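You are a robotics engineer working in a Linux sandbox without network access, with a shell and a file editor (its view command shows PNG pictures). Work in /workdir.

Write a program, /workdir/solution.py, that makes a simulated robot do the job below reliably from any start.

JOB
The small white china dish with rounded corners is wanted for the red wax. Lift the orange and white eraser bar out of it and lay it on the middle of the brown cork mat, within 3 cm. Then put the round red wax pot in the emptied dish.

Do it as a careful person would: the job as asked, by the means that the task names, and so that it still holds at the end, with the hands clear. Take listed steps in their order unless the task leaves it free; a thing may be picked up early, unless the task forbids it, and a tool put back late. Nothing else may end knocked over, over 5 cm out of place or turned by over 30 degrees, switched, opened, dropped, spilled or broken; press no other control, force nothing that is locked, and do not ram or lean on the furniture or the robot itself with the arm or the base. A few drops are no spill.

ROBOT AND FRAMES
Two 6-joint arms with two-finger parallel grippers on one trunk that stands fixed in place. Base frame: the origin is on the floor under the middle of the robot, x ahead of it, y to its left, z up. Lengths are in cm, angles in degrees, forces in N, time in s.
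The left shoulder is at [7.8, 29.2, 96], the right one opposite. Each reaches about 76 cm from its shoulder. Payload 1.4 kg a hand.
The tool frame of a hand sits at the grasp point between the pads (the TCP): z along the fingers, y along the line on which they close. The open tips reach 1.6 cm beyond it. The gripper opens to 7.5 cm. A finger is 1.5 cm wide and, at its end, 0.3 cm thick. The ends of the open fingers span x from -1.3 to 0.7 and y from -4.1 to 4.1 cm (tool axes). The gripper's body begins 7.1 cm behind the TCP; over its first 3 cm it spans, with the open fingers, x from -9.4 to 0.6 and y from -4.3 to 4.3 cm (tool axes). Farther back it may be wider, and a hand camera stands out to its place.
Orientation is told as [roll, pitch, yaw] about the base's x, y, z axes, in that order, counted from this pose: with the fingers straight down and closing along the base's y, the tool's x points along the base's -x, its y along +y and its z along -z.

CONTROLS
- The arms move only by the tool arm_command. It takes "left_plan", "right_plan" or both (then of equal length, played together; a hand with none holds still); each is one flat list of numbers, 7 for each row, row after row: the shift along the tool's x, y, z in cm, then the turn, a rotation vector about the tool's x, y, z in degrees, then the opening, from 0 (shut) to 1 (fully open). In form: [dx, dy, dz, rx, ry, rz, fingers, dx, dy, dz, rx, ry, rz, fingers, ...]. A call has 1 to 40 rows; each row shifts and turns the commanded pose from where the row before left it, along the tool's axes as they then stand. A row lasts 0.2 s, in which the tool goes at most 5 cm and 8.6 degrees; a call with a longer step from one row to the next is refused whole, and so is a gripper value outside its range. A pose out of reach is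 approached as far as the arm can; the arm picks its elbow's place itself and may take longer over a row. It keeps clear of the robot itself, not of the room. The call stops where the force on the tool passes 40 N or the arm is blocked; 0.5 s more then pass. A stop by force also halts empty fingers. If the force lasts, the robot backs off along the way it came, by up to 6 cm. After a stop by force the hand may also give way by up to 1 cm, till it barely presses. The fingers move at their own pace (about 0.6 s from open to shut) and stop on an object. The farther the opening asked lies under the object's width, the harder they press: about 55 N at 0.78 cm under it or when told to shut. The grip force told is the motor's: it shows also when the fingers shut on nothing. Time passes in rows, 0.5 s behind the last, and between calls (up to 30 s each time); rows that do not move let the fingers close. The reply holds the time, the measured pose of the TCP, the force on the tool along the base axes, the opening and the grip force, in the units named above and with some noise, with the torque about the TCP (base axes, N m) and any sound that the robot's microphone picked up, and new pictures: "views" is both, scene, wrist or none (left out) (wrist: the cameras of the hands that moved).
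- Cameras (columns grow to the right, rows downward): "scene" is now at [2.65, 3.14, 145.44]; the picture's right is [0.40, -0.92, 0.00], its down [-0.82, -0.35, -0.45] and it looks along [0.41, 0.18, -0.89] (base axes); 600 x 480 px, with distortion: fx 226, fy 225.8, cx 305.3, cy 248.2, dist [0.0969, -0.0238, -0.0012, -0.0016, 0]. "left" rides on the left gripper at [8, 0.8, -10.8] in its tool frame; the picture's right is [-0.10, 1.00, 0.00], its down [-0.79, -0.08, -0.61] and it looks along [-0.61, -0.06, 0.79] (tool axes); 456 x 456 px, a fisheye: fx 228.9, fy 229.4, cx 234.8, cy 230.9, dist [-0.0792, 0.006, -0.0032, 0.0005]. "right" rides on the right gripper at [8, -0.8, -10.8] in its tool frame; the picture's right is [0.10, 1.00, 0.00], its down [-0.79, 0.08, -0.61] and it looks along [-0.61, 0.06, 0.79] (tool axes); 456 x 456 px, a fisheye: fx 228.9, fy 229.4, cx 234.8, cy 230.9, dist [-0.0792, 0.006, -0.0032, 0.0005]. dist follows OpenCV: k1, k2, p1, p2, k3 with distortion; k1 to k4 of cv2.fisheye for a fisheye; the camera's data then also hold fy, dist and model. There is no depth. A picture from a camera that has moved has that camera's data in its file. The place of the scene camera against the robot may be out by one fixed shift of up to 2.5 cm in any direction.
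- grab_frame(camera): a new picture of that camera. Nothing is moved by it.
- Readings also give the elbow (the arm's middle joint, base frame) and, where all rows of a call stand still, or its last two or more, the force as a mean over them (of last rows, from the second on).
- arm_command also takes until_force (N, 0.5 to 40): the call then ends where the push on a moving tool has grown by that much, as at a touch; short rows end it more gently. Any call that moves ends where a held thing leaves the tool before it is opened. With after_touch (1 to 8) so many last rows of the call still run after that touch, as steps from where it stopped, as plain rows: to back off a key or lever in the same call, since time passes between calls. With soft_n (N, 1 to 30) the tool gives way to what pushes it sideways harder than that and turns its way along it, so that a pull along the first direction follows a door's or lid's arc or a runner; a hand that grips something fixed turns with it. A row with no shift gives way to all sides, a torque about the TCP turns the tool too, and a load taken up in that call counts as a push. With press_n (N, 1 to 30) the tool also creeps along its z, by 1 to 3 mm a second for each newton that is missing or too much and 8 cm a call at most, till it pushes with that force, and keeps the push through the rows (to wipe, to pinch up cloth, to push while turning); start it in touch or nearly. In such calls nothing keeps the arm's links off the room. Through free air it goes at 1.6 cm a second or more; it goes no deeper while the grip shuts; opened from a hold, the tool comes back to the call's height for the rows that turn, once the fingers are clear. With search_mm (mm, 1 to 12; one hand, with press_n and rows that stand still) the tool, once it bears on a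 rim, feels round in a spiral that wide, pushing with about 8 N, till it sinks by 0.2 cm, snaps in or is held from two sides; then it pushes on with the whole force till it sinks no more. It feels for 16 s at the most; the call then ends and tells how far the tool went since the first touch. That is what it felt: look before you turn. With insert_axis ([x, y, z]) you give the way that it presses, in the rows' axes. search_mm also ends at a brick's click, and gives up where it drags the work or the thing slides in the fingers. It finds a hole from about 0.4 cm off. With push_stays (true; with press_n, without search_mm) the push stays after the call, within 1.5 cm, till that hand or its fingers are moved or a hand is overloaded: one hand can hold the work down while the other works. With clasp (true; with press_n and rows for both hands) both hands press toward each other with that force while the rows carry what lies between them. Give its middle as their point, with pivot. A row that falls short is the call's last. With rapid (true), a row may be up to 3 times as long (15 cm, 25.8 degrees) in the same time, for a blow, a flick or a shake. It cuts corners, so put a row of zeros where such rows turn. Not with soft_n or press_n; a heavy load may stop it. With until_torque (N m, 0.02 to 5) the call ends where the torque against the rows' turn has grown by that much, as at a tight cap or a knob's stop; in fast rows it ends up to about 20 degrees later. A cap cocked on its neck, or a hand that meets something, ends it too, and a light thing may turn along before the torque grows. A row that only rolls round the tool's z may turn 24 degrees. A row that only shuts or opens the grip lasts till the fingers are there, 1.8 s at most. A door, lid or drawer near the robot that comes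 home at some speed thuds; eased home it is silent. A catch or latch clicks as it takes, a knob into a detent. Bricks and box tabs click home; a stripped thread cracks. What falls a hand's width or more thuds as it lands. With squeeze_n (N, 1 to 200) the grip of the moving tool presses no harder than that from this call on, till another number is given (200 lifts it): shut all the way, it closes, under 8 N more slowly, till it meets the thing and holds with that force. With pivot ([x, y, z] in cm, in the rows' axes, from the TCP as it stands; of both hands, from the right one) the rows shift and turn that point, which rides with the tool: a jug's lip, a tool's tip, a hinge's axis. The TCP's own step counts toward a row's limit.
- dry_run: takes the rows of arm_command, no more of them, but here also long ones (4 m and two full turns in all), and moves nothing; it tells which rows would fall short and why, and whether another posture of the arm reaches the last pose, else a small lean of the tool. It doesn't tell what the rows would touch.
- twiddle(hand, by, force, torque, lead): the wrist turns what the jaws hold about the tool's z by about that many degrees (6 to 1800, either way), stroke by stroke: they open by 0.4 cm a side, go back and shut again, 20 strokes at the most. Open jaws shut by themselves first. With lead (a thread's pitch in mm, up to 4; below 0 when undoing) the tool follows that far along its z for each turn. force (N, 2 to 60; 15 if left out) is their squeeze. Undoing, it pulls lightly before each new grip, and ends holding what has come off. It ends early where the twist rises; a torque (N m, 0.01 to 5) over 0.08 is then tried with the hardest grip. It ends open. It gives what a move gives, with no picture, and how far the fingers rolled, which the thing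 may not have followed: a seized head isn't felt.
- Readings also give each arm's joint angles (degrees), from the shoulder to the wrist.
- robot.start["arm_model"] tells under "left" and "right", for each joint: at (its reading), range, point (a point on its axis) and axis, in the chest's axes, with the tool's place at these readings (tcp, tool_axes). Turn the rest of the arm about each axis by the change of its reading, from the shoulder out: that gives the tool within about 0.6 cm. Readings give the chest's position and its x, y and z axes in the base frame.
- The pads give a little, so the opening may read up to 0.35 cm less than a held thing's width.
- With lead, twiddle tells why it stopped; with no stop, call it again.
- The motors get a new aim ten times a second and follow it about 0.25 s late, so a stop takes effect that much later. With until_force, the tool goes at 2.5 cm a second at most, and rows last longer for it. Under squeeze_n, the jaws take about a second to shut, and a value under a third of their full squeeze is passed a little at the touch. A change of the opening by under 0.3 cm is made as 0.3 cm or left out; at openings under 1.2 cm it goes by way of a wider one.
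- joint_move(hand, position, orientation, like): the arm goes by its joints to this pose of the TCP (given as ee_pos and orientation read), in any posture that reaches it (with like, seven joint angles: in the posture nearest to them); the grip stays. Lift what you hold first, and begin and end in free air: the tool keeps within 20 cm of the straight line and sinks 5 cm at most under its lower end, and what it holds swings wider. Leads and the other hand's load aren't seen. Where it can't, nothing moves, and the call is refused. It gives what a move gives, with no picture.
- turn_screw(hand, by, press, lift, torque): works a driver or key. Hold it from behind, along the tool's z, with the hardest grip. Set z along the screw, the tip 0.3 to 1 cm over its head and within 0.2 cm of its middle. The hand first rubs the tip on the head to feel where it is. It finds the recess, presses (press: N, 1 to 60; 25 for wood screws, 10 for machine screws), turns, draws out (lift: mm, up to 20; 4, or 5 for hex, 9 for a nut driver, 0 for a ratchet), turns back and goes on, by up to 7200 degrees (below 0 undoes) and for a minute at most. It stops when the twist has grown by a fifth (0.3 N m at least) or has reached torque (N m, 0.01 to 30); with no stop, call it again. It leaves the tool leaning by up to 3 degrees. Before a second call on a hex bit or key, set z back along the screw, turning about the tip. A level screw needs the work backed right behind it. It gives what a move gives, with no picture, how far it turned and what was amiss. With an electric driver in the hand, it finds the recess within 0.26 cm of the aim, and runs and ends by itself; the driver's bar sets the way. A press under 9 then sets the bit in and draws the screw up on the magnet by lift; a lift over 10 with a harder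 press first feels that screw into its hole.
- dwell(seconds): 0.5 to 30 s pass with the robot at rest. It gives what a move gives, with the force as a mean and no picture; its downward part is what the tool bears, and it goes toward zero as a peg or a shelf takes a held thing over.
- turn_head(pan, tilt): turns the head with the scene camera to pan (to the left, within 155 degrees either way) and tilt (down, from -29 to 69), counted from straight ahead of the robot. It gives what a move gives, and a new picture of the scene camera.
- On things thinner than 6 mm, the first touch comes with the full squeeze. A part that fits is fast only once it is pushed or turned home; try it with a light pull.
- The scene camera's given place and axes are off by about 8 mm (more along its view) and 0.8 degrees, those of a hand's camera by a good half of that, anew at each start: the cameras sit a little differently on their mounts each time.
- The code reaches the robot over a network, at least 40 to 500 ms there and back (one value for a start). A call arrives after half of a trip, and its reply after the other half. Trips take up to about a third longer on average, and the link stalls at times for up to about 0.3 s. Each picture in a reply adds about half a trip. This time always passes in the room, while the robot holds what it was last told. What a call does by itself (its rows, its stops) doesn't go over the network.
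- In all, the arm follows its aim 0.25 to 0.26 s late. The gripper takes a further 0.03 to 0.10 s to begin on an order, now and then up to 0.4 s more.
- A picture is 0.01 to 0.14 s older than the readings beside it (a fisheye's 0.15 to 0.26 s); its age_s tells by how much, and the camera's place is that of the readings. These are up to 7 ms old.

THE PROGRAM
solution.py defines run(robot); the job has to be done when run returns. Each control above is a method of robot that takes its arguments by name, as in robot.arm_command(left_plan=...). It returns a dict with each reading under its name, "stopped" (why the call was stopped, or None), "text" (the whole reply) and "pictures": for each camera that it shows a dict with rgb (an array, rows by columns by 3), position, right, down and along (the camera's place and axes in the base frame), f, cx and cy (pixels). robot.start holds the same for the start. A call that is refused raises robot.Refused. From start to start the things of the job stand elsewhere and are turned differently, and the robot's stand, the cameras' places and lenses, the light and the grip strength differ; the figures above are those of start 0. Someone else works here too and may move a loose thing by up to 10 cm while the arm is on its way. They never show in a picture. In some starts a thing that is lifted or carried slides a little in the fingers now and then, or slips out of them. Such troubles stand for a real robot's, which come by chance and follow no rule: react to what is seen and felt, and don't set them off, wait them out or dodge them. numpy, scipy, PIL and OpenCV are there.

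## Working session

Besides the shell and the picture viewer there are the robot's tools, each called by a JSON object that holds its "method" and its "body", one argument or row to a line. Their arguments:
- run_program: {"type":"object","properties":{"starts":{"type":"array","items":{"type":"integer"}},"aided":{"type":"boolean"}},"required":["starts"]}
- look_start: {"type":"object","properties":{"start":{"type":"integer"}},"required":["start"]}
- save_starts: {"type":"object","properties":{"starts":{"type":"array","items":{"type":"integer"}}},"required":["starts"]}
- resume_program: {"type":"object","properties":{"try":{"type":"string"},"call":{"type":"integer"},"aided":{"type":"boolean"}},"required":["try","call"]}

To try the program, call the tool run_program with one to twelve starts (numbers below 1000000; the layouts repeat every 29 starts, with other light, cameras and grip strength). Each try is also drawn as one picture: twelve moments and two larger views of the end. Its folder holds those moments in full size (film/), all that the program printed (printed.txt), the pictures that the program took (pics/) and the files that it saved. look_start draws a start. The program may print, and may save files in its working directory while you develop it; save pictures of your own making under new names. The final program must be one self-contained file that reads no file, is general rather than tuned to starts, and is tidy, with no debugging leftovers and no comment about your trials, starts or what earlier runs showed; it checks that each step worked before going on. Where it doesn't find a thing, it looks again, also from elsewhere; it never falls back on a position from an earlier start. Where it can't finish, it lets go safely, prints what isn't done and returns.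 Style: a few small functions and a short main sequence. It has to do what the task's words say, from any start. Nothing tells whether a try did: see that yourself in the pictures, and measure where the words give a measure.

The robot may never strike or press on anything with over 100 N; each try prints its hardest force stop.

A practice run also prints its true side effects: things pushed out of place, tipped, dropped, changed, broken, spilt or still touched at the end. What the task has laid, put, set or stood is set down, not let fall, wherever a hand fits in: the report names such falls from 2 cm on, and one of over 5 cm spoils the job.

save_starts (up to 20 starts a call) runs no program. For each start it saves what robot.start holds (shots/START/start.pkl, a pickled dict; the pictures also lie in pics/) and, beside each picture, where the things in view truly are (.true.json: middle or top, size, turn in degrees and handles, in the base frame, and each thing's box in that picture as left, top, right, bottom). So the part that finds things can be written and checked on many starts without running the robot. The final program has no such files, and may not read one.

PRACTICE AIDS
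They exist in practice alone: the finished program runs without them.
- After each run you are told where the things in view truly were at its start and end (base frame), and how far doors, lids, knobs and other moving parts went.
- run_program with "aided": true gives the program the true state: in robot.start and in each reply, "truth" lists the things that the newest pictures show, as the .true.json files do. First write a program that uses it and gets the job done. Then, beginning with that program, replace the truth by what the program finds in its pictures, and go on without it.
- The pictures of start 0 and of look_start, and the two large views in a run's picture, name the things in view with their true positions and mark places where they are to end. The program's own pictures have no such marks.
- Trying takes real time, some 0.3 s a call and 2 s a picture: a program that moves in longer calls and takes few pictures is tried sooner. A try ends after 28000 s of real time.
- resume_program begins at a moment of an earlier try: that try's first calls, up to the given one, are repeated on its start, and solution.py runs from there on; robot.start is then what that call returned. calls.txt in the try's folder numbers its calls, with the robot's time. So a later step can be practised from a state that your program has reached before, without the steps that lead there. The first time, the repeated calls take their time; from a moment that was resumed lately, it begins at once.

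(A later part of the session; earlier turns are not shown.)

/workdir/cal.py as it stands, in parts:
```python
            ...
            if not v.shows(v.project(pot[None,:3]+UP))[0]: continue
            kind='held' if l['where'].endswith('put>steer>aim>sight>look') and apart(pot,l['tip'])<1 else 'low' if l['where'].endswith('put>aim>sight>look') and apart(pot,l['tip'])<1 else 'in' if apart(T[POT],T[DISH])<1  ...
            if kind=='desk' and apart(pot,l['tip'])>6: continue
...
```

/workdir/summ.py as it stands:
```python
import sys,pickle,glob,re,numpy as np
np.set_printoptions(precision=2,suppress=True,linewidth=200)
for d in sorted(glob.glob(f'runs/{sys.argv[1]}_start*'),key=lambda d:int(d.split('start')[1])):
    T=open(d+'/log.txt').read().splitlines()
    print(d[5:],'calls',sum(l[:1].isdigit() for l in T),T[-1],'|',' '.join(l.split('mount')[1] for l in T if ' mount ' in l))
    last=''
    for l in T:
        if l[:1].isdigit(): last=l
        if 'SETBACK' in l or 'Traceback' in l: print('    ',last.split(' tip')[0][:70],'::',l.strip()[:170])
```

{"method": "run_program", "body": {
  "starts": [6,7,12,13,14,15],
  "aided": true
}}

```text
start 6: the program ran to its end; ended at 162 s after 133 calls; force stops 0; side effects: none; picture: runs/008_start6/film.png
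truly, at the start (base frame, cm): eraser middle [48.4, -5.3, 77.0], turned -45.0 degrees; cork piercing mat top [44.2, 11.7, 76.6], turned -47.0 degrees; sealed wax pot middle [55.5, -24.5, 76.9], turned -146.0 degrees; paint palette top [48.4, -5.3, 76.4], turned -45.0 degrees; cork piercing mat middle [44.2, 11.7, 76.3], turned -45.0 degrees; china paint palette middle [48.4, -5.3, 77.0], turned -45.0 degrees; box front flap middle [64.9, 7.6, 78.4], turned to 12.0 degrees (shut 90.0, open 0.0); box bottom flap middle [69.3, 11.8, 76.7], turned to 6.7 degrees (shut 90.0, open 0.0)
truly, at the end (base frame, cm): eraser middle [44.6, 12.0, 77.2], turned -45.0 degrees; cork piercing mat top [44.2, 11.7, 76.6], turned -47.0 degrees; sealed wax pot middle [48.0, -5.2, 77.3], turned -108.0 degrees; paint palette top [48.3, -5.1, 76.4], turned -46.0 degrees; gift card blank middle [39.0, 53.5, 76.0], turned -41.0 degrees; gift card blank middle [33.9, 58.1, 76.0], turned -44.0 degrees; gift card blank middle [29.3, 63.1, 76.0], turned -48.0 degrees; gift card blank middle [24.3, 67.7, 76.0], turned -43.0 degrees; wet wipe pack middle [58.0, 47.8, 77.0]; ink mixing tile middle [46.3, 64.0, 76.3], turned -43.0 degrees; cork piercing mat middle [44.2, 11.7, 76.3], turned -45.0 degrees; spray bottle cap middle [65.6, 41.2, 86.6], turned 105.0 degrees; small spray bottle middle [65.6, 41.2, 81.0], turned 105.0 degrees; greeting card front middle [35.6, 75.3, 78.1], turned to 32.0 degrees (shut 0.0, open 180.0); folded greeting card middle [36.1, 75.0, 76.0], turned -42.0 degrees; china paint palette middle [48.3, -5.1, 77.0], turned -46.0 degrees
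truly, parts that move: box front flap turns from 90 (shut) to 0 (open) degrees: 12 at the start, 12 to 12 on the way, 12 at the end; box bottom flap turns from 90 (shut) to 0 (open) degrees: 6.7 at the start, 6.7 to 6.7 on the way, 6.7 at the end; spray button slides from 0 (shut) to 6 (open) mm: -0 at the start, -0 to -0 on the way, -0 at the end; greeting card front turns from 0 (shut) to 180 (open) degrees: 32 at the start, 32 to 32 on the way, 32 at the end; box top flap turns from 90 (shut) to 0 (open) degrees: 22 at the start, 22 to 22 on the way, 22 at the end; flowered closing flap turns from 90 (shut) to 0 (open) degrees: 57 at the start, 57 to 57 on the way, 57 at the end
Trying again: the wax pot has moved.

start 7: the program ran to its end; ended at 194 s after 164 calls; force stops 0; side effects: none; picture: runs/008_start7/film.png
truly, at the start (base frame, cm): eraser middle [52.0, -8.8, 77.0], turned -45.0 degrees; cork piercing mat top [47.7, 8.1, 76.6], turned -47.0 degrees; sealed wax pot middle [60.7, -1.5, 76.9], turned -125.0 degrees; paint palette top [52.0, -8.8, 76.4], turned -45.0 degrees; china paint palette middle [52.0, -8.8, 77.0], turned -45.0 degrees; cork piercing mat middle [47.7, 8.1, 76.3], turned -45.0 degrees; box front flap middle [68.4, 4.0, 78.4], turned to 12.0 degrees (shut 90.0, open 0.0)
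truly, at the end (base frame, cm): eraser middle [48.9, 9.6, 77.2], turned 45.0 degrees; cork piercing mat top [47.7, 8.1, 76.6], turned -47.0 degrees; sealed wax pot middle [52.9, -7.8, 77.3], turned -112.0 degrees; paint palette top [52.5, -8.3, 76.4], turned -46.0 degrees; gift card blank middle [37.4, 54.5, 76.0], turned -44.0 degrees; gift card blank middle [42.5, 50.0, 76.0], turned -41.0 degrees; gift card blank middle [32.9, 59.6, 76.0], turned -48.0 degrees; gift card blank middle [27.8, 64.1, 76.0], turned -43.0 degrees; ink mixing tile middle [49.9, 60.5, 76.3], turned -43.0 degrees; greeting card front middle [39.2, 71.8, 78.1], turned to 32.0 degrees (shut 0.0, open 180.0); wet wipe pack middle [61.5, 44.3, 77.0]; folded greeting card middle [39.6, 71.4, 76.0], turned -42.0 degrees; paper scrap middle [63.4, 36.8, 76.1], its own corners [[62.4, 36.6, 76.3], [63.5, 35.8, 76.1], [64.5, 37.1, 76.2], [63.4, 37.9, 76.1]], 100% lying open; spray bottle cap middle [69.1, 37.7, 86.6], turned 105.0 degrees; cork piercing mat middle [47.7, 8.1, 76.3], turned -45.0 degrees; china paint palette middle [52.5, -8.3, 77.0], turned -46.0 degrees
truly, parts that move: box front flap turns from 90 (shut) to 0 (open) degrees: 12 at the start, 12 to 12 on the way, 12 at the end; greeting card front turns from 0 (shut) to 180 (open) degrees: 32 at the start, 32 to 32 on the way, 32 at the end; spray button slides from 0 (shut) to 6 (open) mm: -0 at the start, -0 to -0 on the way, -0 at the end; box bottom flap turns from 90 (shut) to 0 (open) degrees: 6.7 at the start, 6.7 to 6.7 on the way, 6.7 at the end; box top flap turns from 90 (shut) to 0 (open) degrees: 22 at the start, 22 to 22 on the way, 22 at the end; flowered closing flap turns from 90 (shut) to 0 (open) degrees: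 57 at the start, 57 to 57 on the way, 57 at the end
Trying again: the wax pot does not go down on the dish.

start 12: the program ran to its end; ended at 158 s after 131 calls; force stops 0; side effects: none; picture: runs/008_start12/film.png
truly, at the start (base frame, cm): eraser middle [48.4, -5.3, 77.0], turned -45.0 degrees; cork piercing mat top [44.2, 11.7, 76.6], turned -47.0 degrees; sealed wax pot middle [47.2, -14.6, 76.9], turned -167.0 degrees; paint palette top [48.4, -5.3, 76.4], turned -45.0 degrees; cork piercing mat middle [44.2, 11.7, 76.3], turned -45.0 degrees; china paint palette middle [48.4, -5.3, 77.0], turned -45.0 degrees; box front flap middle [64.9, 7.6, 78.4], turned to 12.0 degrees (shut 90.0, open 0.0); box bottom flap middle [69.3, 11.8, 76.7], turned to 6.7 degrees (shut 90.0, open 0.0)
truly, at the end (base frame, cm): eraser middle [44.8, 11.3, 77.2], turned -45.0 degrees; cork piercing mat top [44.2, 11.7, 76.6], turned -47.0 degrees; sealed wax pot middle [48.3, -5.5, 77.3], turned -141.0 degrees; paint palette top [48.4, -5.3, 76.4], turned -45.0 degrees; gift card blank middle [39.0, 53.5, 76.0], turned -41.0 degrees; gift card blank middle [33.9, 58.1, 76.0], turned -44.0 degrees; gift card blank middle [29.3, 63.1, 76.0], turned -48.0 degrees; gift card blank middle [24.3, 67.7, 76.0], turned -43.0 degrees; wet wipe pack middle [58.0, 47.8, 77.0]; cork piercing mat middle [44.2, 11.7, 76.3], turned -45.0 degrees; ink mixing tile middle [46.3, 64.0, 76.3], turned -43.0 degrees; spray bottle cap middle [65.6, 41.2, 86.6], turned 105.0 degrees; small spray bottle middle [65.6, 41.2, 81.0], turned 105.0 degrees; greeting card front middle [35.6, 75.3, 78.1], turned to 32.0 degrees (shut 0.0, open 180.0); folded greeting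 card middle [36.1, 75.0, 76.0], turned -42.0 degrees; china paint palette middle [48.4, -5.3, 77.0], turned -45.0 degrees
truly, parts that move: box front flap turns from 90 (shut) to 0 (open) degrees: 12 at the start, 12 to 12 on the way, 12 at the end; box bottom flap turns from 90 (shut) to 0 (open) degrees: 6.7 at the start, 6.7 to 6.7 on the way, 6.7 at the end; greeting card front turns from 0 (shut) to 180 (open) degrees: 32 at the start, 32 to 32 on the way, 32 at the end; box top flap turns from 90 (shut) to 0 (open) degrees: 22 at the start, 22 to 22 on the way, 22 at the end; flowered closing flap turns from 90 (shut) to 0 (open) degrees: 57 at the start, 57 to 57 on the way, 57 at the end; spray button slides from 0 (shut) to 6 (open) mm: -0 at the start, -0 to -0 on the way, -0 at the end

start 13: the program ran to its end; ended at 184 s after 129 calls; force stops 0; side effects: none; picture: runs/008_start13/film.png
truly, at the start (base frame, cm): eraser middle [48.4, -5.3, 77.0], turned -45.0 degrees; cork piercing mat top [44.2, 11.7, 76.6], turned -47.0 degrees; sealed wax pot middle [59.6, -22.6, 76.9], turned -86.0 degrees; paint palette top [48.4, -5.3, 76.4], turned -45.0 degrees; china paint palette middle [48.4, -5.3, 77.0], turned -45.0 degrees; cork piercing mat middle [44.2, 11.7, 76.3], turned -45.0 degrees; box front flap middle [64.9, 7.6, 78.4], turned to 12.0 degrees (shut 90.0, open 0.0)
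truly, at the end (base frame, cm): eraser middle [44.4, 11.7, 77.2], turned -45.0 degrees; cork piercing mat top [44.2, 11.7, 76.6], turned -47.0 degrees; sealed wax pot middle [48.1, -5.7, 77.3], turned -50.0 degrees; paint palette top [48.3, -5.2, 76.4], turned -45.0 degrees; gift card blank middle [39.0, 53.5, 76.0], turned -41.0 degrees; gift card blank middle [33.9, 58.1, 76.0], turned -44.0 degrees; gift card blank middle [29.3, 63.1, 76.0], turned -48.0 degrees; gift card blank middle [24.3, 67.7, 76.0], turned -43.0 degrees; ink mixing tile middle [46.3, 64.0, 76.3], turned -43.0 degrees; wet wipe pack middle [58.0, 47.8, 77.0]; cork piercing mat middle [44.2, 11.7, 76.3], turned -45.0 degrees; spray bottle cap middle [65.6, 41.2, 86.6], turned 105.0 degrees; small spray bottle middle [65.6, 41.2, 81.0], turned 105.0 degrees; greeting card front middle [35.6, 75.3, 78.1], turned to 32.0 degrees (shut 0.0, open 180.0); folded greeting card middle [36.1, 75.0, 76.0], turned -42.0 degrees; china paint palette middle [48.3, -5.2, 77.0], turned -45.0 degrees
truly, parts that move: box front flap turns from 90 (shut) to 0 (open) degrees: 12 at the start, 12 to 12 on the way, 12 at the end; spray button slides from 0 (shut) to 6 (open) mm: -0 at the start, -0 to -0 on the way, -0 at the end; greeting card front turns from 0 (shut) to 180 (open) degrees: 32 at the start, 32 to 32 on the way, 32 at the end; box bottom flap turns from 90 (shut) to 0 (open) degrees: 6.7 at the start, 6.7 to 6.7 on the way, 6.7 at the end; box top flap turns from 90 (shut) to 0 (open) degrees: 22 at the start, 22 to 22 on the way, 22 at the end; flowered closing flap turns from 90 (shut) to 0 (open) degrees: 57 at the start, 57 to 57 on the way, 57 at the end
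Trying again: the wax pot has moved.

start 14: the program ran to its end; ended at 145 s after 113 calls; force stops 0; side effects: none; picture: runs/008_start14/film.png
truly, at the start (base frame, cm): eraser middle [48.4, -5.3, 77.0], turned -45.0 degrees; cork piercing mat top [44.2, 11.7, 76.6], turned -47.0 degrees; sealed wax pot middle [46.5, -13.6, 76.9], turned -140.0 degrees; paint palette top [48.4, -5.3, 76.4], turned -45.0 degrees; cork piercing mat middle [44.2, 11.7, 76.3], turned -45.0 degrees; china paint palette middle [48.4, -5.3, 77.0], turned -45.0 degrees; box front flap middle [64.9, 7.6, 78.4], turned to 12.0 degrees (shut 90.0, open 0.0); box bottom flap middle [69.3, 11.8, 76.7], turned to 6.7 degrees (shut 90.0, open 0.0)
truly, at the end (base frame, cm): eraser middle [44.2, 11.9, 77.2], turned -46.0 degrees; cork piercing mat top [44.2, 11.7, 76.6], turned -47.0 degrees; sealed wax pot middle [48.4, -5.1, 77.3], turned -109.0 degrees; paint palette top [48.4, -5.3, 76.4], turned -45.0 degrees; gift card blank middle [39.0, 53.5, 76.0], turned -41.0 degrees; gift card blank middle [33.9, 58.1, 76.0], turned -44.0 degrees; gift card blank middle [29.3, 63.1, 76.0], turned -48.0 degrees; gift card blank middle [24.3, 67.7, 76.0], turned -43.0 degrees; wet wipe pack middle [58.0, 47.8, 77.0]; ink mixing tile middle [46.3, 64.0, 76.3], turned -43.0 degrees; cork piercing mat middle [44.2, 11.7, 76.3], turned -45.0 degrees; spray bottle cap middle [65.6, 41.2, 86.6], turned 105.0 degrees; small spray bottle middle [65.6, 41.2, 81.0], turned 105.0 degrees; greeting card front middle [35.6, 75.3, 78.1], turned to 32.0 degrees (shut 0.0, open 180.0); folded greeting card middle [36.1, 75.0, 76.0], turned -42.0 degrees; china paint palette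 middle [48.4, -5.3, 77.0], turned -45.0 degrees
truly, parts that move: box front flap turns from 90 (shut) to 0 (open) degrees: 12 at the start, 12 to 12 on the way, 12 at the end; box bottom flap turns from 90 (shut) to 0 (open) degrees: 6.7 at the start, 6.7 to 6.7 on the way, 6.7 at the end; spray button slides from 0 (shut) to 6 (open) mm: -0 at the start, -0 to -0 on the way, -0 at the end; greeting card front turns from 0 (shut) to 180 (open) degrees: 32 at the start, 32 to 32 on the way, 32 at the end; box top flap turns from 90 (shut) to 0 (open) degrees: 22 at the start, 22 to 22 on the way, 22 at the end; flowered closing flap turns from 90 (shut) to 0 (open) degrees: 57 at the start, 57 to 57 on the way, 57 at the end

start 15: the program ran to its end; ended at 216 s after 172 calls; force stops 0; side effects: none; picture: runs/008_start15/film.png
truly, at the start (base frame, cm): eraser middle [48.4, -5.3, 77.0], turned -45.0 degrees; cork piercing mat top [44.2, 11.7, 76.6], turned -47.0 degrees; sealed wax pot middle [56.1, -2.1, 76.9], turned -43.0 degrees; paint palette top [48.4, -5.3, 76.4], turned -45.0 degrees; cork piercing mat middle [44.2, 11.7, 76.3], turned -45.0 degrees; china paint palette middle [48.4, -5.3, 77.0], turned -45.0 degrees; box front flap middle [64.9, 7.6, 78.4], turned to 12.0 degrees (shut 90.0, open 0.0); box bottom flap middle [69.3, 11.8, 76.7], turned to 6.7 degrees (shut 90.0, open 0.0); spray bottle cap middle [65.6, 41.2, 86.6], turned 105.0 degrees; box cover middle [73.9, 16.1, 76.5], turned -47.0 degrees; small spray bottle middle [65.6, 41.2, 81.0], turned 105.0 degrees; wet wipe pack middle [58.0, 47.8, 77.0]; gift card blank middle [39.0, 53.5, 76.0], turned -41.0 degrees; cutting mat middle [77.8, 14.1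, 76.1], turned -45.0 degrees
truly, at the end (base frame, cm): eraser middle [44.5, 11.9, 77.2], turned -45.0 degrees; cork piercing mat top [44.2, 11.7, 76.6], turned -47.0 degrees; sealed wax pot middle [48.8, -5.2, 77.3], turned -30.0 degrees; paint palette top [48.4, -5.2, 76.4], turned -45.0 degrees; gift card blank middle [39.0, 53.5, 76.0], turned -41.0 degrees; gift card blank middle [33.9, 58.1, 76.0], turned -44.0 degrees; gift card blank middle [29.3, 63.1, 76.0], turned -48.0 degrees; gift card blank middle [24.3, 67.7, 76.0], turned -43.0 degrees; wet wipe pack middle [58.0, 47.8, 77.0]; ink mixing tile middle [46.3, 64.0, 76.3], turned -43.0 degrees; cork piercing mat middle [44.2, 11.7, 76.3], turned -45.0 degrees; spray bottle cap middle [65.6, 41.2, 86.6], turned 105.0 degrees; small spray bottle middle [65.6, 41.2, 81.0], turned 105.0 degrees; greeting card front middle [35.6, 75.3, 78.1], turned to 32.0 degrees (shut 0.0, open 180.0); folded greeting card middle [36.1, 75.0, 76.0], turned -42.0 degrees; china paint palette middle [48.4, -5.2, 77.0], turned -45.0 degrees
truly, parts that move: box front flap turns from 90 (shut) to 0 (open) degrees: 12 at the start, 12 to 12 on the way, 12 at the end; box bottom flap turns from 90 (shut) to 0 (open) degrees: 6.7 at the start, 6.7 to 6.7 on the way, 6.7 at the end; greeting card front turns from 0 (shut) to 180 (open) degrees: 32 at the start, 32 to 32 on the way, 32 at the end; box top flap turns from 90 (shut) to 0 (open) degrees: 22 at the start, 22 to 22 on the way, 22 at the end; spray button slides from 0 (shut) to 6 (open) mm: -0 at the start, -0 to -0 on the way, -0 at the end; flowered closing flap turns from 90 (shut) to 0 (open) degrees: 57 at the start, 57 to 57 on the way, 57 at the end
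Trying again: the wax pot does not go down on the dish.
```

```bash
cd /workdir && python summ.py 008; grep -n "put" runs/008_start7/log.txt | head -1; awk '/ put/{f=1} f' runs/008_start7/log.txt | sed 's/>sight>look//; s/ yaw / y/; s/ F .*//' | cut -c1-140 | sed -n '1,200p' | awk '/ hover/{c++} c>=1' | sed -n '28,125p'
```

```text
008_start6 calls 133 cpu 7.1 |  [-0.20 -0.29 -0.63]  [-0.01 0.28 -0.43]
     84 t105.7 r pick>steer>aim>sight>look :: SETBACK the wax pot has moved
008_start7 calls 164 cpu 9.3 |  [-0.33 0.20 0.62]  [-0.00 0.49 0.12]
     113 t137.2 r put>steer>aim>sight>look :: SETBACK the dish is not in sight
     129 t153.3 r put>steer>aim>sight>look :: SETBACK the dish is not in sight
     145 t169.4 r put>steer>aim>sight>look :: SETBACK the dish is not in sight
     149 t173.5 r put>search>sight>look :: SETBACK the wax pot does not go down on the dish
008_start12 calls 131 cpu 8.3 |  [0.19 0.50 -0.27]
008_start13 calls 129 cpu 7.6 |  [0.22 0.05 -0.14]  [-0.27 -0.19 -0.07]
     85 t121.8 r pick>steer>aim>sight>look :: SETBACK the wax pot has moved
008_start14 calls 113 cpu 7.4 |  [-0.25 -0.26 0.28]  [0.49 -0.19 -0.62]
008_start15 calls 172 cpu 10.9 |  [-0.31 -0.07 0.58]  [0.44 0.24 -0.80]
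     108 t143.8 r put>steer>aim>sight>look :: SETBACK the dish is not in sight
     135 t172.2 r put>steer>aim>sight>look :: SETBACK the dish is not in sight
     153 t191.3 r put>steer>aim>sight>look :: SETBACK the dish is not in sight
     157 t195.8 r put>search>sight>look :: SETBACK the wax pot does not go down on the dish
77:53 t70.7 r put>travel>rise tip [52.06 -8.72 77.92] miss [-0.24 -0.16 -0.56] yaw -46 lean 30 w 2.12 g 19.0 F [-4.9 -3.6 -1.1] 
98 t120.5 r put>travel>rise tip [60.74 -1.49 77.18] miss [-0.58 -0.32 -1.03] y30 lean 40 w 4.2 g 18.4
99 t121.6 r put>travel>rise tip [60.53 -1.56 78.39] miss [-0.44 -0.20 -1.59] y30 lean 39 w 4.2 g 18.3
100 t122.7 r put>travel>rise tip [61.12 -1.39 80.25] miss [0.15 -0.04 0.21] y30 lean 39 w 4.2 g 18.4
101 t125.0 r put>travel tip [52.22 -8.39 80.76] miss [0.20 0.21 0.51] y44 lean 41 w 4.2 g 17.9
102 t125.8 r put>steer>aim tip [52.20 -8.39 80.72]  y44 lean 41 w 4.2 g 18.3
      fit wax pot 0.50 [52.03 -8.83 80.20 54 1 -2] [-0.14 -1.04 -0.03]
      find dish ok 0.82/0.38 [52.07 -8.86 76.00 134 0 0] [-0.10 -0.89 -0.06] n 11
103 t127.0 r put>steer>travel tip [52.01 -9.03 80.62] miss [0.07 -0.02 -0.05] y44 lean 40 w 4.2 g 18.5
104 t127.8 r put>steer>aim tip [52.01 -9.01 80.64]  y44 lean 40 w 4.2 g 18.9
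      fit wax pot 0.54 [51.65 -9.65 80.16 55 2 -2] [-0.23 -0.82 0.05]
      find dish ok 0.80/0.28 [52.06 -8.84 76.00 134 0 0] [-0.12 -0.45 -0.26] n 13
105 t129.1 r put>steer>sink tip [52.21 -8.64 80.77] miss [0.24 -0.19 0.93] y44 lean 41 w 4.2 g 18.1
106 t130.2 r put>steer>sink tip [52.29 -8.32 80.13] miss [0.00 -0.02 0.22] y44 lean 41 w 4.2 g 18.7
107 t131.2 r put>steer>sink tip [52.35 -8.21 79.23] miss [-0.08 0.03 -0.10] y45 lean 41 w 4.2 g 18.3
108 t132.1 r put>steer>sink tip [52.35 -8.23 78.96] miss [-0.07 0.01 -0.09] y45 lean 41 w 4.2 g 19.2
109 t132.9 r put>steer>aim tip [52.35 -8.23 78.97]  y45 lean 41 w 4.2 g 18.3
      fit wax pot 0.38 [53.02 -7.67 78.39 55 -5 -1] [0.09 -0.68 -0.19]
      find dish ok 0.82/0.32 [51.87 -8.65 76.00 134 -0 -0] [-0.05 -0.74 -0.16] n 11
110 t134.2 r put>steer>sink tip [52.64 -8.01 78.38] miss [0.40 0.04 0.44] y45 lean 42 w 4.2 g 18.5
111 t135.3 r put>steer>sink tip [52.66 -7.84 77.98] miss [0.26 0.13 0.40] y45 lean 42 w 4.2 g 18.8
112 t136.3 r put>steer>sink tip [52.35 -7.89 76.89] miss [-0.13 0.03 -0.29] y45 lean 42 w 4.2 g 18.6
113 t137.2 r put>steer>aim tip [52.35 -7.88 76.90]  y45 lean 42 w 4.2 g 18.8
      fit wax pot 0.37 [47.67 -13.30 77.03 55 2 2] [-0.55 -0.38 -0.78]
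      find dish NO 0.43/0.43 [48.90 3.59 76.00 133 0 -0] [-0.20 -0.61 0.49] n 19
   SETBACK the dish is not in sight
114 t138.6 r put>search>travel>rise tip [52.13 -7.94 76.96] miss [-0.58 -0.23 -1.55] y45 lean 41 w 4.2 g 18.8
115 t139.7 r put>search>travel>rise tip [52.14 -7.96 79.54] miss [-0.21 -0.07 -0.22] y45 lean 40 w 4.2 g 18.6
116 t140.5 r put>search>travel tip [52.33 -7.85 79.79] miss [-0.02 0.04 0.25] y45 lean 40 w 4.2 g 18.8
117 t141.3 r put>search tip [52.33 -7.84 79.80]  y45 lean 40 w 4.2 g 18.4
      fit wax pot 0.52 [52.22 -8.34 79.43 55 -0 -4] [-0.04 -0.75 -0.04]
      find dish ok 0.83/0.31 [52.25 -8.24 76.00 133 0 0] [-0.09 -0.69 -0.03] n 11
118 t142.5 r put>travel tip [52.25 -8.14 79.63] miss [-0.00 0.11 -0.12] y44 lean 40 w 4.2 g 18.7
119 t143.3 r put>steer>aim tip [52.26 -8.16 79.64]  y44 lean 40 w 4.2 g 19.0
      fit wax pot 0.41 [52.28 -8.63 79.31 54 -2 -7] [-0.14 -0.71 0.18]
      find dish ok 0.84/0.30 [52.30 -8.34 76.00 133 -0 0] [-0.12 -0.72 -0.17] n 11
120 t144.5 r put>steer>travel tip [52.61 -7.98 79.78] miss [0.14 -0.11 0.16] y43 lean 40 w 4.2 g 18.5
121 t145.3 r put>steer>aim tip [52.62 -7.97 79.81]  y43 lean 41 w 4.2 g 18.7
      fit wax pot 0.57 [52.49 -8.43 79.42 53 0 -3] [-0.11 -0.73 -0.22]
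      find dish ok 0.85/0.38 [52.28 -8.27 76.00 132 -0 0] [-0.12 -0.72 -0.25] n 11
122 t146.4 r put>steer>sink tip [52.78 -7.66 79.92] miss [0.33 0.18 0.79] y43 lean 41 w 4.2 g 19.1
123 t147.5 r put>steer>sink tip [52.81 -7.70 79.68] miss [0.20 0.07 0.55] y43 lean 42 w 4.2 g 19.0
124 t148.4 r put>steer>sink tip [52.62 -7.68 79.00] miss [-0.06 0.05 -0.12] y43 lean 42 w 4.2 g 18.4
125 t149.2 r put>steer>aim tip [52.61 -7.68 79.00]  y43 lean 42 w 4.2 g 18.7
      fit wax pot 0.46 [52.52 -8.20 78.62 53 -2 -6] [-0.15 -0.72 -0.11]
      find dish ok 0.77/0.34 [52.27 -8.22 76.00 133 0 -0] [-0.03 -0.68 -0.13] n 17
126 t150.5 r put>steer>sink tip [52.38 -7.81 78.04] miss [-0.07 -0.02 0.02] y43 lean 42 w 4.2 g 18.7
127 t151.6 r put>steer>sink tip [52.45 -7.76 77.30] miss [-0.00 0.03 0.06] y43 lean 42 w 4.2 g 18.2
128 t152.4 r put>steer>sink tip [52.44 -7.80 76.92] miss [-0.01 -0.01 -0.04] y43 lean 42 w 4.2 g 19.2
129 t153.3 r put>steer>aim tip [52.46 -7.80 76.91]  y43 lean 42 w 4.2 g 18.7
      fit wax pot 0.39 [48.66 -11.78 76.94 53 1 3] [-0.47 -0.55 -0.67]
      find dish NO 0.48/0.44 [45.37 25.93 76.00 91 0 0] [-0.18 -1.42 -0.44] n 17
   SETBACK the dish is not in sight
130 t154.7 r put>search>travel>rise tip [52.25 -7.89 77.02] miss [-0.57 -0.26 -1.48] y43 lean 40 w 4.2 g 19.0
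131 t155.7 r put>search>travel>rise tip [52.38 -7.87 79.76] miss [-0.08 -0.07 -0.06] y43 lean 40 w 4.2 g 18.7
132 t156.6 r put>search>travel tip [52.53 -7.78 79.95] miss [0.08 0.02 0.19] y43 lean 40 w 4.2 g 18.4
133 t157.4 r put>search tip [52.53 -7.78 79.96]  y43 lean 40 w 4.2 g 19.0
      fit wax pot 0.47 [52.38 -8.19 79.56 53 0 -3] [-0.03 -0.69 -0.13]
      find dish ok 0.79/0.36 [52.29 -8.29 76.00 133 -0 -0] [-0.11 -0.75 -0.05] n 13
134 t158.6 r put>travel tip [52.54 -7.99 79.91] miss [0.25 0.30 0.02] y43 lean 40 w 4.2 g 18.6
135 t159.4 r put>steer>aim tip [52.54 -8.01 79.89]  y43 lean 40 w 4.2 g 18.3
      fit wax pot 0.52 [52.37 -8.58 79.52 54 1 -5] [-0.14 -0.71 0.01]
      find dish ok 0.78/0.34 [52.36 -8.48 76.00 133 -0 0] [-0.13 -0.76 -0.04] n 15
136 t160.6 r put>steer>travel tip [52.43 -8.00 79.85] miss [-0.15 -0.05 -0.01] y43 lean 40 w 4.2 g 18.7
137 t161.4 r put>steer>aim tip [52.44 -8.02 79.86]  y43 lean 40 w 4.2 g 18.5
      fit wax pot 0.51 [52.29 -8.60 79.52 54 -0 -5] [-0.13 -0.79 -0.01]
      find dish ok 0.80/0.32 [52.34 -8.50 76.00 133 0 0] [-0.11 -0.56 -0.08] n 15
138 t162.6 r put>steer>sink tip [52.80 -7.91 80.03] miss [0.24 0.04 0.92] y43 lean 41 w 4.2 g 18.3
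139 t163.6 r put>steer>sink tip [52.76 -7.89 79.72] miss [0.17 0.05 0.50] y43 lean 41 w 4.2 g 18.6
140 t164.5 r put>steer>sink tip [52.50 -7.91 79.01] miss [-0.11 0.02 -0.10] y43 lean 41 w 4.2 g 18.3
141 t165.3 r put>steer>aim tip [52.54 -7.96 79.03]  y43 lean 41 w 4.2 g 18.0
      fit wax pot 0.44 [52.45 -8.58 78.72 54 -2 -7] [-0.15 -0.53 0.02]
      find dish ok 0.80/0.29 [52.31 -8.45 76.00 133 -0 0] [-0.05 -0.51 -0.23] n 11
142 t166.6 r put>steer>sink tip [52.61 -7.91 78.07] miss [0.08 -0.01 0.04] y43 lean 42 w 4.2 g 18.7
143 t167.7 r put>steer>sink tip [52.51 -7.86 77.26] miss [-0.02 0.04 -0.01] y43 lean 42 w 4.2 g 18.2
144 t168.5 r put>steer>sink tip [52.55 -7.89 76.93] miss [0.02 0.01 -0.03] y43 lean 42 w 4.2 g 18.0
145 t169.4 r put>steer>aim tip [52.55 -7.90 76.94]  y43 lean 42 w 4.2 g 18.5
      fit wax pot 0.41 [48.71 -12.06 76.99 54 1 3] [-0.45 -0.41 -0.86]
      find dish NO 0.44/0.43 [51.77 29.68 76.00 168 -0 0] [-0.29 -1.04 -0.58] n 23
   SETBACK the dish is not in sight
146 t170.8 r put>search>travel>rise tip [52.37 -8.03 76.99] miss [-0.54 -0.30 -1.55] y43 lean 40 w 4.2 g 18.3
147 t171.8 r put>search>travel>rise tip [52.52 -7.96 79.75] miss [-0.04 -0.06 -0.07] y43 lean 40 w 4.2 g 18.5
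148 t172.7 r put>search>travel tip [52.54 -7.88 79.80] miss [-0.02 0.02 0.04] y43 lean 40 w 4.2 g 18.2
149 t173.5 r put>search tip [52.54 -7.88 79.80]  y43 lean 40 w 4.2 g 18.7
      fit wax pot 0.47 [52.49 -8.38 79.46 54 -2 -6] [-0.06 -0.52 -0.16]
      find dish ok 0.80/0.33 [52.30 -8.38 76.00 133 -0 -0] [-0.11 -0.71 -0.03] n 13
   SETBACK the wax pot does not go down on the dish
150 t175.0 r let_go>sink tip [53.06 -7.62 79.75] miss [0.53 0.26 1.63] y43 lean 41 w 4.2 g 18.5
151 t176.3 r let_go>sink tip [52.69 -7.78 77.99] miss [-0.00 0.02 -0.14] y43 lean 41 w 4.2 g 18.5
152 t177.3 r let_go>sink tip [52.59 -7.87 77.23] miss [0.06 0.01 0.04] y43 lean 41 w 4.2 g 18.2
153 t178.2 r let_go>sink tip [52.67 -7.81 76.83] miss [0.14 0.07 0.33] y43 lean 41 w 4.2 g 18.5
154 t179.1 r let_go>sink tip [52.80 -7.76 76.81] miss [0.20 0.09 0.30] y43 lean 42 w 4.2 g 18.3
155 t179.9 r let_go>sink tip [52.94 -7.66 76.81] miss [0.21 0.13 0.30] y43 lean 42 w 4.2 g 18.7
156 t181.8 r let_go>release>grip tip [53.01 -7.61 76.89]  y43 lean 43 w 5.1 g 0.0
157 t182.6 r let_go>release>rise tip [52.76 -7.68 76.88] miss [-0.61 -0.24 -1.61] y43 lean 41 w 5.1 g 0.0
158 t183.9 r let_go>release>rise tip [52.69 -7.72 82.66] miss [-0.32 -0.11 -0.84] y43 lean 40 w 5.1 g 0.0
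159 t184.7 r let_go>release>rise tip [53.04 -7.65 83.42] miss [0.02 -0.04 -0.08] y43 lean 40 w 5.1 g 0.1
160 t185.6 r search>travel tip [53.05 -7.65 83.42] miss [0.01 0.00 0.00] y43 lean 40 w 5.1 g 0.1
161 t186.4 r search tip [53.05 -7.68 83.43]  y43 lean 40 w 5.1 g 0.0
```

```bash
cd /workdir && cat src/p1.py
```

```text
"""Move the eraser from the china dish to the middle of the cork mat, then put the wax pot in the dish.

Things are found as colour patches and then measured by fitting their known outlines to the edges in
the picture. The same fit tells how far the hand is off its readings in height and tilt, so every
approach is steered by what the hand's own camera sees. Lengths are in cm, angles in degrees.
A thing's pose is [x, y, z, yaw, pitch, roll], taken at the middle of its underside.
"""
from collections import namedtuple
from itertools import cycle, islice

import cv2
import numpy as np
from scipy.spatial.transform import Rotation

DESK = 76.0
UP = np.array([0.0, 0.0, 1.0])
WORK_AREA = np.array([[22.0, -48.0], [78.0, 38.0]])


class Setback(Exception):
    """A step did not work; it may be tried again."""


# ---------------------------------------------------------------- geometry

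def turn(vector):
    return Rotation.from_rotvec(vector, degrees=True).as_matrix()


def frame(yaw, pitch=0, roll=0):
    return Rotation.from_euler("ZYX", [yaw, pitch, roll], degrees=True).as_matrix()


def heading(yaw):
    return np.array([np.cos(np.radians(yaw)), np.sin(np.radians(yaw)), 0.0])


def wrap(angle, period=360):
    return (angle + period / 2) % period - period / 2


def apart(a, b):
    """Horizontal distance of two points or poses."""
    return float(np.hypot(a[0] - b[0], a[1] - b[1]))


# ---------------------------------------------------------------- the things

WHITE, RED, ORANGE, BROWN = range(4)
HIDDEN, FAINT, BOLD = range(3)


def ring(size, radius, z, colour, far, near, shift=0.0, hollow=False):
    """Edge samples round a level rounded rectangle that has more of the colour inside (or, if hollow,
    outside). far and near tell how well the edge shows where it faces away from or toward a camera.
    A row holds: point, normal, colour, far, near."""
    core = np.array(size) / 2 - radius
    flat = []
    for angle in np.arange(0, 360, 15):
        normal = heading(angle)[:2].round(9)
        if angle % 90:
            if radius > 0.8 and (angle % 30 == 15 or not core.any()):
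                flat.append((np.sign(normal) * core + radius * normal, normal))
        else:
            side = core * np.abs(normal[::-1])
            for part in np.linspace(-0.85, 0.85, 7) if core.any() else [0]:
                flat.append(((core + radius) * normal + part * side, normal))
    sign = -1 if hollow else 1
    return np.array([[p[0] + shift, p[1], z, *(sign * n), 0, colour, far, near] for p, n in flat])


class Shape:
    """A kind of thing: a rounded block with edges to look for. Its patches are sought at the given levels
    of its colour, and turns are the yaws against a patch's sides at which it looks different."""

    def __init__(self, name, size, radius, colour, levels, turns, rings):
        self.name, self.size, self.radius = name, np.array(size), radius
        self.colour, self.levels, self.turns = colour, levels, turns
        edges = np.vstack(rings)
        self.points, self.normals = edges[:, :3], edges[:, 3:6]
        self.colours, self.far, self.near = edges[:, 6:].astype(int).T
        self.hull = np.vstack([ring(size[:2], radius, z, colour, BOLD, BOLD)[:, :3] for z in (0, size[2])])

    def placed(self, pose):
        axes = frame(*pose[3:])
        return self.points @ axes.T + pose[:3], self.normals @ axes.T

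    def body(self, pose):
        return self.hull @ frame(*pose[3:]).T + pose[:3]

    def outside(self, pose, points):
        """Horizontal distance of the points from the thing's outline, negative within it."""
        over = np.abs((points - pose[:3]) @ frame(pose[3]))[..., :2] - self.size[:2] / 2 + self.radius
        return np.linalg.norm(over.clip(0), axis=-1) + over.max(axis=-1).clip(None, 0) - self.radius


MAT = Shape("cork mat", (16.0, 12.0, 0.6), 1.0, BROWN, (0.2, 0.28, 0.38), (0, 90), [
    ring((16.0, 12.0), 1.0, 0.6, BROWN, BOLD, BOLD)])
DISH = Shape("dish", (7.5, 6.0, 2.0), 1.27, WHITE, (0.27, 0.37, 0.5), (0, 90), [
    ring((7.55, 6.04), 1.27, 2.0, WHITE, BOLD, FAINT),
    ring((6.91, 5.4), 0.95, 2.0, WHITE, FAINT, FAINT, hollow=True),
    ring((7.39, 5.89), 1.27, 0.4, WHITE, HIDDEN, BOLD)])
POT = Shape("wax pot", (4.3, 4.3, 1.8), 2.15, RED, (0.1, 0.2, 0.32), (0,), [
    ring((4.14, 4.14), 2.07, 1.78, RED, BOLD, FAINT),
    ring((2.4, 2.4), 1.2, 1.8, WHITE, BOLD, BOLD),
    ring((4.0, 4.0), 2.0, 0.1, RED, HIDDEN, BOLD)])
ERASER = Shape("eraser", (6.2, 2.2, 1.2), 0.0, ORANGE, (0.2, 0.32, 0.45), (0, 90, 180, 270), [
    ring((3.77, 2.25), 0.0, 1.2, ORANGE, BOLD, BOLD, shift=-1.08),
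    ring((2.3, 2.2), 0.0, 1.2, WHITE, FAINT, FAINT, shift=1.95)])


# ---------------------------------------------------------------- seeing

def colour_maps(rgb):
    """For each colour: a map to find its edges in, and one, less dependent on light, for its patches."""
    r, g, b = np.moveaxis(cv2.GaussianBlur(rgb.astype(np.float32), (0, 0), 0.6), 2, 0)
    white, red = np.minimum(np.minimum(r, g), b), r - g - (g - b).clip(0)
    orange = np.minimum(r - g, 3 * (g - b))
    brown = np.minimum(r, 4 * (r - b))
    return (white, red, orange, brown), (white / 255, red / (r + g + 40), orange / (g + 70), brown / 255)


class View:
    """A picture with its camera. error holds how far the camera is off what is told of it: in height,
    and in tilt about the base's x and y round the pivot. certainty is that error's inverse covariance."""

    def __init__(self, picture, pivot=None, mount=0.0, error=(0, 0, 0), spread=(1.5, 0.5, 0.5)):
        self.rgb = picture["rgb"]
        self.edge_maps, self.patch_maps = colour_maps(self.rgb)
        self.position = np.array(picture["position"]) + mount
        self.axes = np.array([picture[k] for k in ("right", "down", "along")]).T
        self.lens = np.array([[picture["f"], 0, picture["cx"]], [0, picture["fy"], picture["cy"]], [0, 0, 1]])
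        self.dist, self.fisheye = np.array(picture["dist"], float), picture["model"] == "fisheye"
        self.pivot = self.position if pivot is None else pivot
        self.error, self.certainty = np.array(error, float), np.diag(1 / np.square(spread))
        self.free = np.zeros(self.rgb.shape[:2], np.uint8)
        self.free[6:-6, 6:-6] = 1
        if self.fisheye:
            radius = len(self.free) // 2
            self.free &= cv2.circle(np.zeros_like(self.free), (radius, radius), radius - 6, 1, -1)

    def camera(self, error=None):
        lift, *tilt = self.error if error is None else error
        tilted = turn([*tilt, 0])
        return self.pivot + tilted @ (self.position - self.pivot) + lift * UP, tilted @ self.axes

    def project(self, points, error=None):
        position, axes = self.camera(error)
        local = (points - position) @ axes
        local[:, 2] = local[:, 2].clip(0.1)
        model = cv2.fisheye if self.fisheye else cv2
        return model.projectPoints(local[:, None], np.zeros(3), np.zeros(3), self.lens, self.dist)[0][:, 0]

    def rays(self, pixels):
        model = cv2.fisheye if self.fisheye else cv2
        flat = model.undistortPoints(np.array(pixels, float).reshape(-1, 1, 2), self.lens, self.dist)[:, 0]
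        rays = np.c_[flat, np.ones(len(flat))] @ self.camera()[1].T
        return rays / np.linalg.norm(rays, axis=1, keepdims=True)

    def onto(self, pixels, z):
        """Where the pixels' rays meet the level z."""
        position, rays = self.camera()[0], self.rays(pixels)
        return position + rays * (z - position[2]) / rays[:, 2:].clip(None, -0.05)

    def cover(self, corners):
        """Leave out what a convex body with these corners hides."""
        outline = cv2.convexHull(self.project(corners).round().astype(np.int32))
        cv2.polylines(cv2.fillConvexPoly(self.free, outline, 0), [outline], True, 0, 4)

    def shows(self, pixels):
        columns, rows = pixels.round().clip(0, np.array(self.free.shape[::-1]) - 1).astype(int).T
        return self.free[rows, columns] > 0

    def edges(self, points, normals, colours, error, reach):
        """Look up to reach pixels across each edge for the steepest fall of its colour.
        Gives the pixels found, the directions across and how clear each edge is (0 to 1)."""
        pixels = self.project(points, error)
        along = self.project(points + 0.02 * np.cross(UP, normals), error) - pixels
        across = along[:, ::-1] * [-1, 1] / (np.linalg.norm(along, axis=1, keepdims=True) + 1e-9)
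        steps = np.arange(-reach - 1, reach + 1.01, 0.25)
        lines = (pixels[:, None] + steps[:, None] * across[:, None]).astype(np.float32)
        values = np.zeros(lines.shape[:2], np.float32)
        for colour in set(colours):
            mine = colours == colour
            values[mine] = cv2.remap(self.edge_maps[colour], lines[mine], None, cv2.INTER_CUBIC)
        falls, steps = (values[:, :-8] - values[:, 8:]) / 2, steps[4:-4]
        best = (falls * np.exp(-0.35 * (steps / reach) ** 2)).argmax(axis=1)
        clear = ((falls[np.arange(len(best)), best] - 2) / 10).clip(0, 1)
        found = pixels + steps[best, None] * across
        return found, across, clear * ((best > 0) & (best < len(steps) - 1) & self.shows(found))


Fit = namedtuple("Fit", "score pose error certainty")


def fit(view, shape, pose, loose=False):
    """Draw the shape onto the picture's edges, starting from the pose. Unless loose, it keeps its height
    and tilt. The score is the share of its edges in sight that are then matched."""
    guess = np.r_[pose, view.error]
    spread = [7, 7, 0.7 if loose else 0.1, 30 if shape.turns[1:] else 0.1] + 2 * [10 if loose else 0.1]
    state, prior = guess.copy(), np.diag(np.r_[1 / np.square(spread), 0, 0, 0])
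    prior[6:, 6:] = view.certainty
    extent = np.ptp(view.project(shape.placed(pose)[0]), axis=0).mean()
    for share in (0.13, 0.09, 0.05, 0.03, 0.02, 0):
        reach = float(np.clip(share * extent, 1.75, 14))
        points, normals = shape.placed(state[:6])
        facing = ((view.camera(state[6:])[0] - points) * normals).sum(axis=1) > 0
        used = np.where(facing, shape.near, shape.far) >= (BOLD if share > 0.04 else FAINT)
        found, across, clear = view.edges(points[used], normals[used], shape.colours[used], state[6:], reach)

        def misses(trial):
            return ((view.project(shape.placed(trial[:6])[0][used], trial[6:]) - found) * across).sum(axis=1)

        miss = misses(state)
        slopes = np.array([misses(state + 0.01 * unit) - miss for unit in np.eye(9)]).T / 0.01
        step = np.zeros(9)
        for scale in reach * np.array([1, 0.5, 0.3, 0.3]):
            weights = clear / (1 + ((miss + slopes @ step) / scale) ** 2) / max(1, reach / 2) ** 2
            total = slopes.T @ (weights[:, None] * slopes) + prior
            step = -np.linalg.solve(total, slopes.T @ (weights * miss) + prior @ (state - guess))
        state += step
    in_sight = view.shows(view.project(points[used], state[6:])) | (clear > 0)
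    score = np.sum(clear * (np.abs(miss + slopes @ step) < 1.0)) / max(in_sight.sum(), 0.7 * used.sum())
    return Fit(score, state[:6], state[6:], np.linalg.inv(np.linalg.inv(total)[6:, 6:]))


def candidates(view, shape):
    """Rough poses of the patches in the work area that have the shape's colour and about its size.
    A patch may take in the wall that faces the camera, so it is measured from its far sides."""
    own = shape.points[shape.colours == shape.colour]
    middle, half = (own.max(axis=0) + own.min(axis=0))[:2] / 2, np.ptp(own, axis=0)[:2] / 2
    camera, poses = view.camera()[0], []
    for level in shape.levels:
        mask = (view.patch_maps[shape.colour] > level).astype(np.uint8)
        for contour in cv2.findContours(mask, cv2.RETR_LIST, cv2.CHAIN_APPROX_SIMPLE)[0]:
            hull = cv2.convexHull(contour)
            if cv2.contourArea(hull) < 10:
                continue
            outline = view.onto(hull, DESK + shape.size[2]) - camera
            centre, sides, yaw = cv2.minAreaRect((outline + camera)[:, :2].astype(np.float32))
            if (np.clip(centre, *WORK_AREA) != centre).any() or not 0.25 < np.prod(sides) / np.prod(2 * half) < 2.6:
                continue
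            for extra in shape.turns:
                axes = frame(yaw + extra)[:2, :2]
                low, high = np.percentile(outline[:, :2] @ axes, [0, 100], axis=0)
                local = np.where(low > 0, high - half, np.where(high < 0, low + half, (low + high) / 2))
                pose = np.array([*(camera[:2] + axes @ (local - middle)), DESK, yaw + extra, 0, 0])
                if not any(apart(pose, p) < 0.3 and abs(wrap(pose[3] - p[3])) < 8 for p in poses):
                    poses.append(pose)
    return poses


def fingertip(view, point):
    """The pixel of a dark finger's apex near the point, or None if it does not stand against something light."""
    left, top = (view.project(point[None])[0] - [22, 20]).astype(int)
    patch = view.rgb[top:top + 46, left:left + 44, 0].astype(np.float32)
    patch = cv2.GaussianBlur(cv2.resize(patch, None, fx=8, fy=8, interpolation=cv2.INTER_CUBIC), (0, 0), 3)
    dark, light = np.percentile(patch, [1, 65])
    labels = cv2.connectedComponents((patch < 0.6 * dark + 0.4 * light).astype(np.uint8))[1]
    finger = np.bincount(labels[-1], weights=labels[-1] > 0).argmax()
    rows, columns = np.nonzero(labels == finger)
    apex = columns[rows < rows.min() + 16]
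    if light - dark < 25 or rows.min() < 5 or np.ptp(apex) > 56:
        return None
    return (np.array([apex.mean(), rows.min()]) + 0.5) / 8 - 0.5 + [left, top]
```

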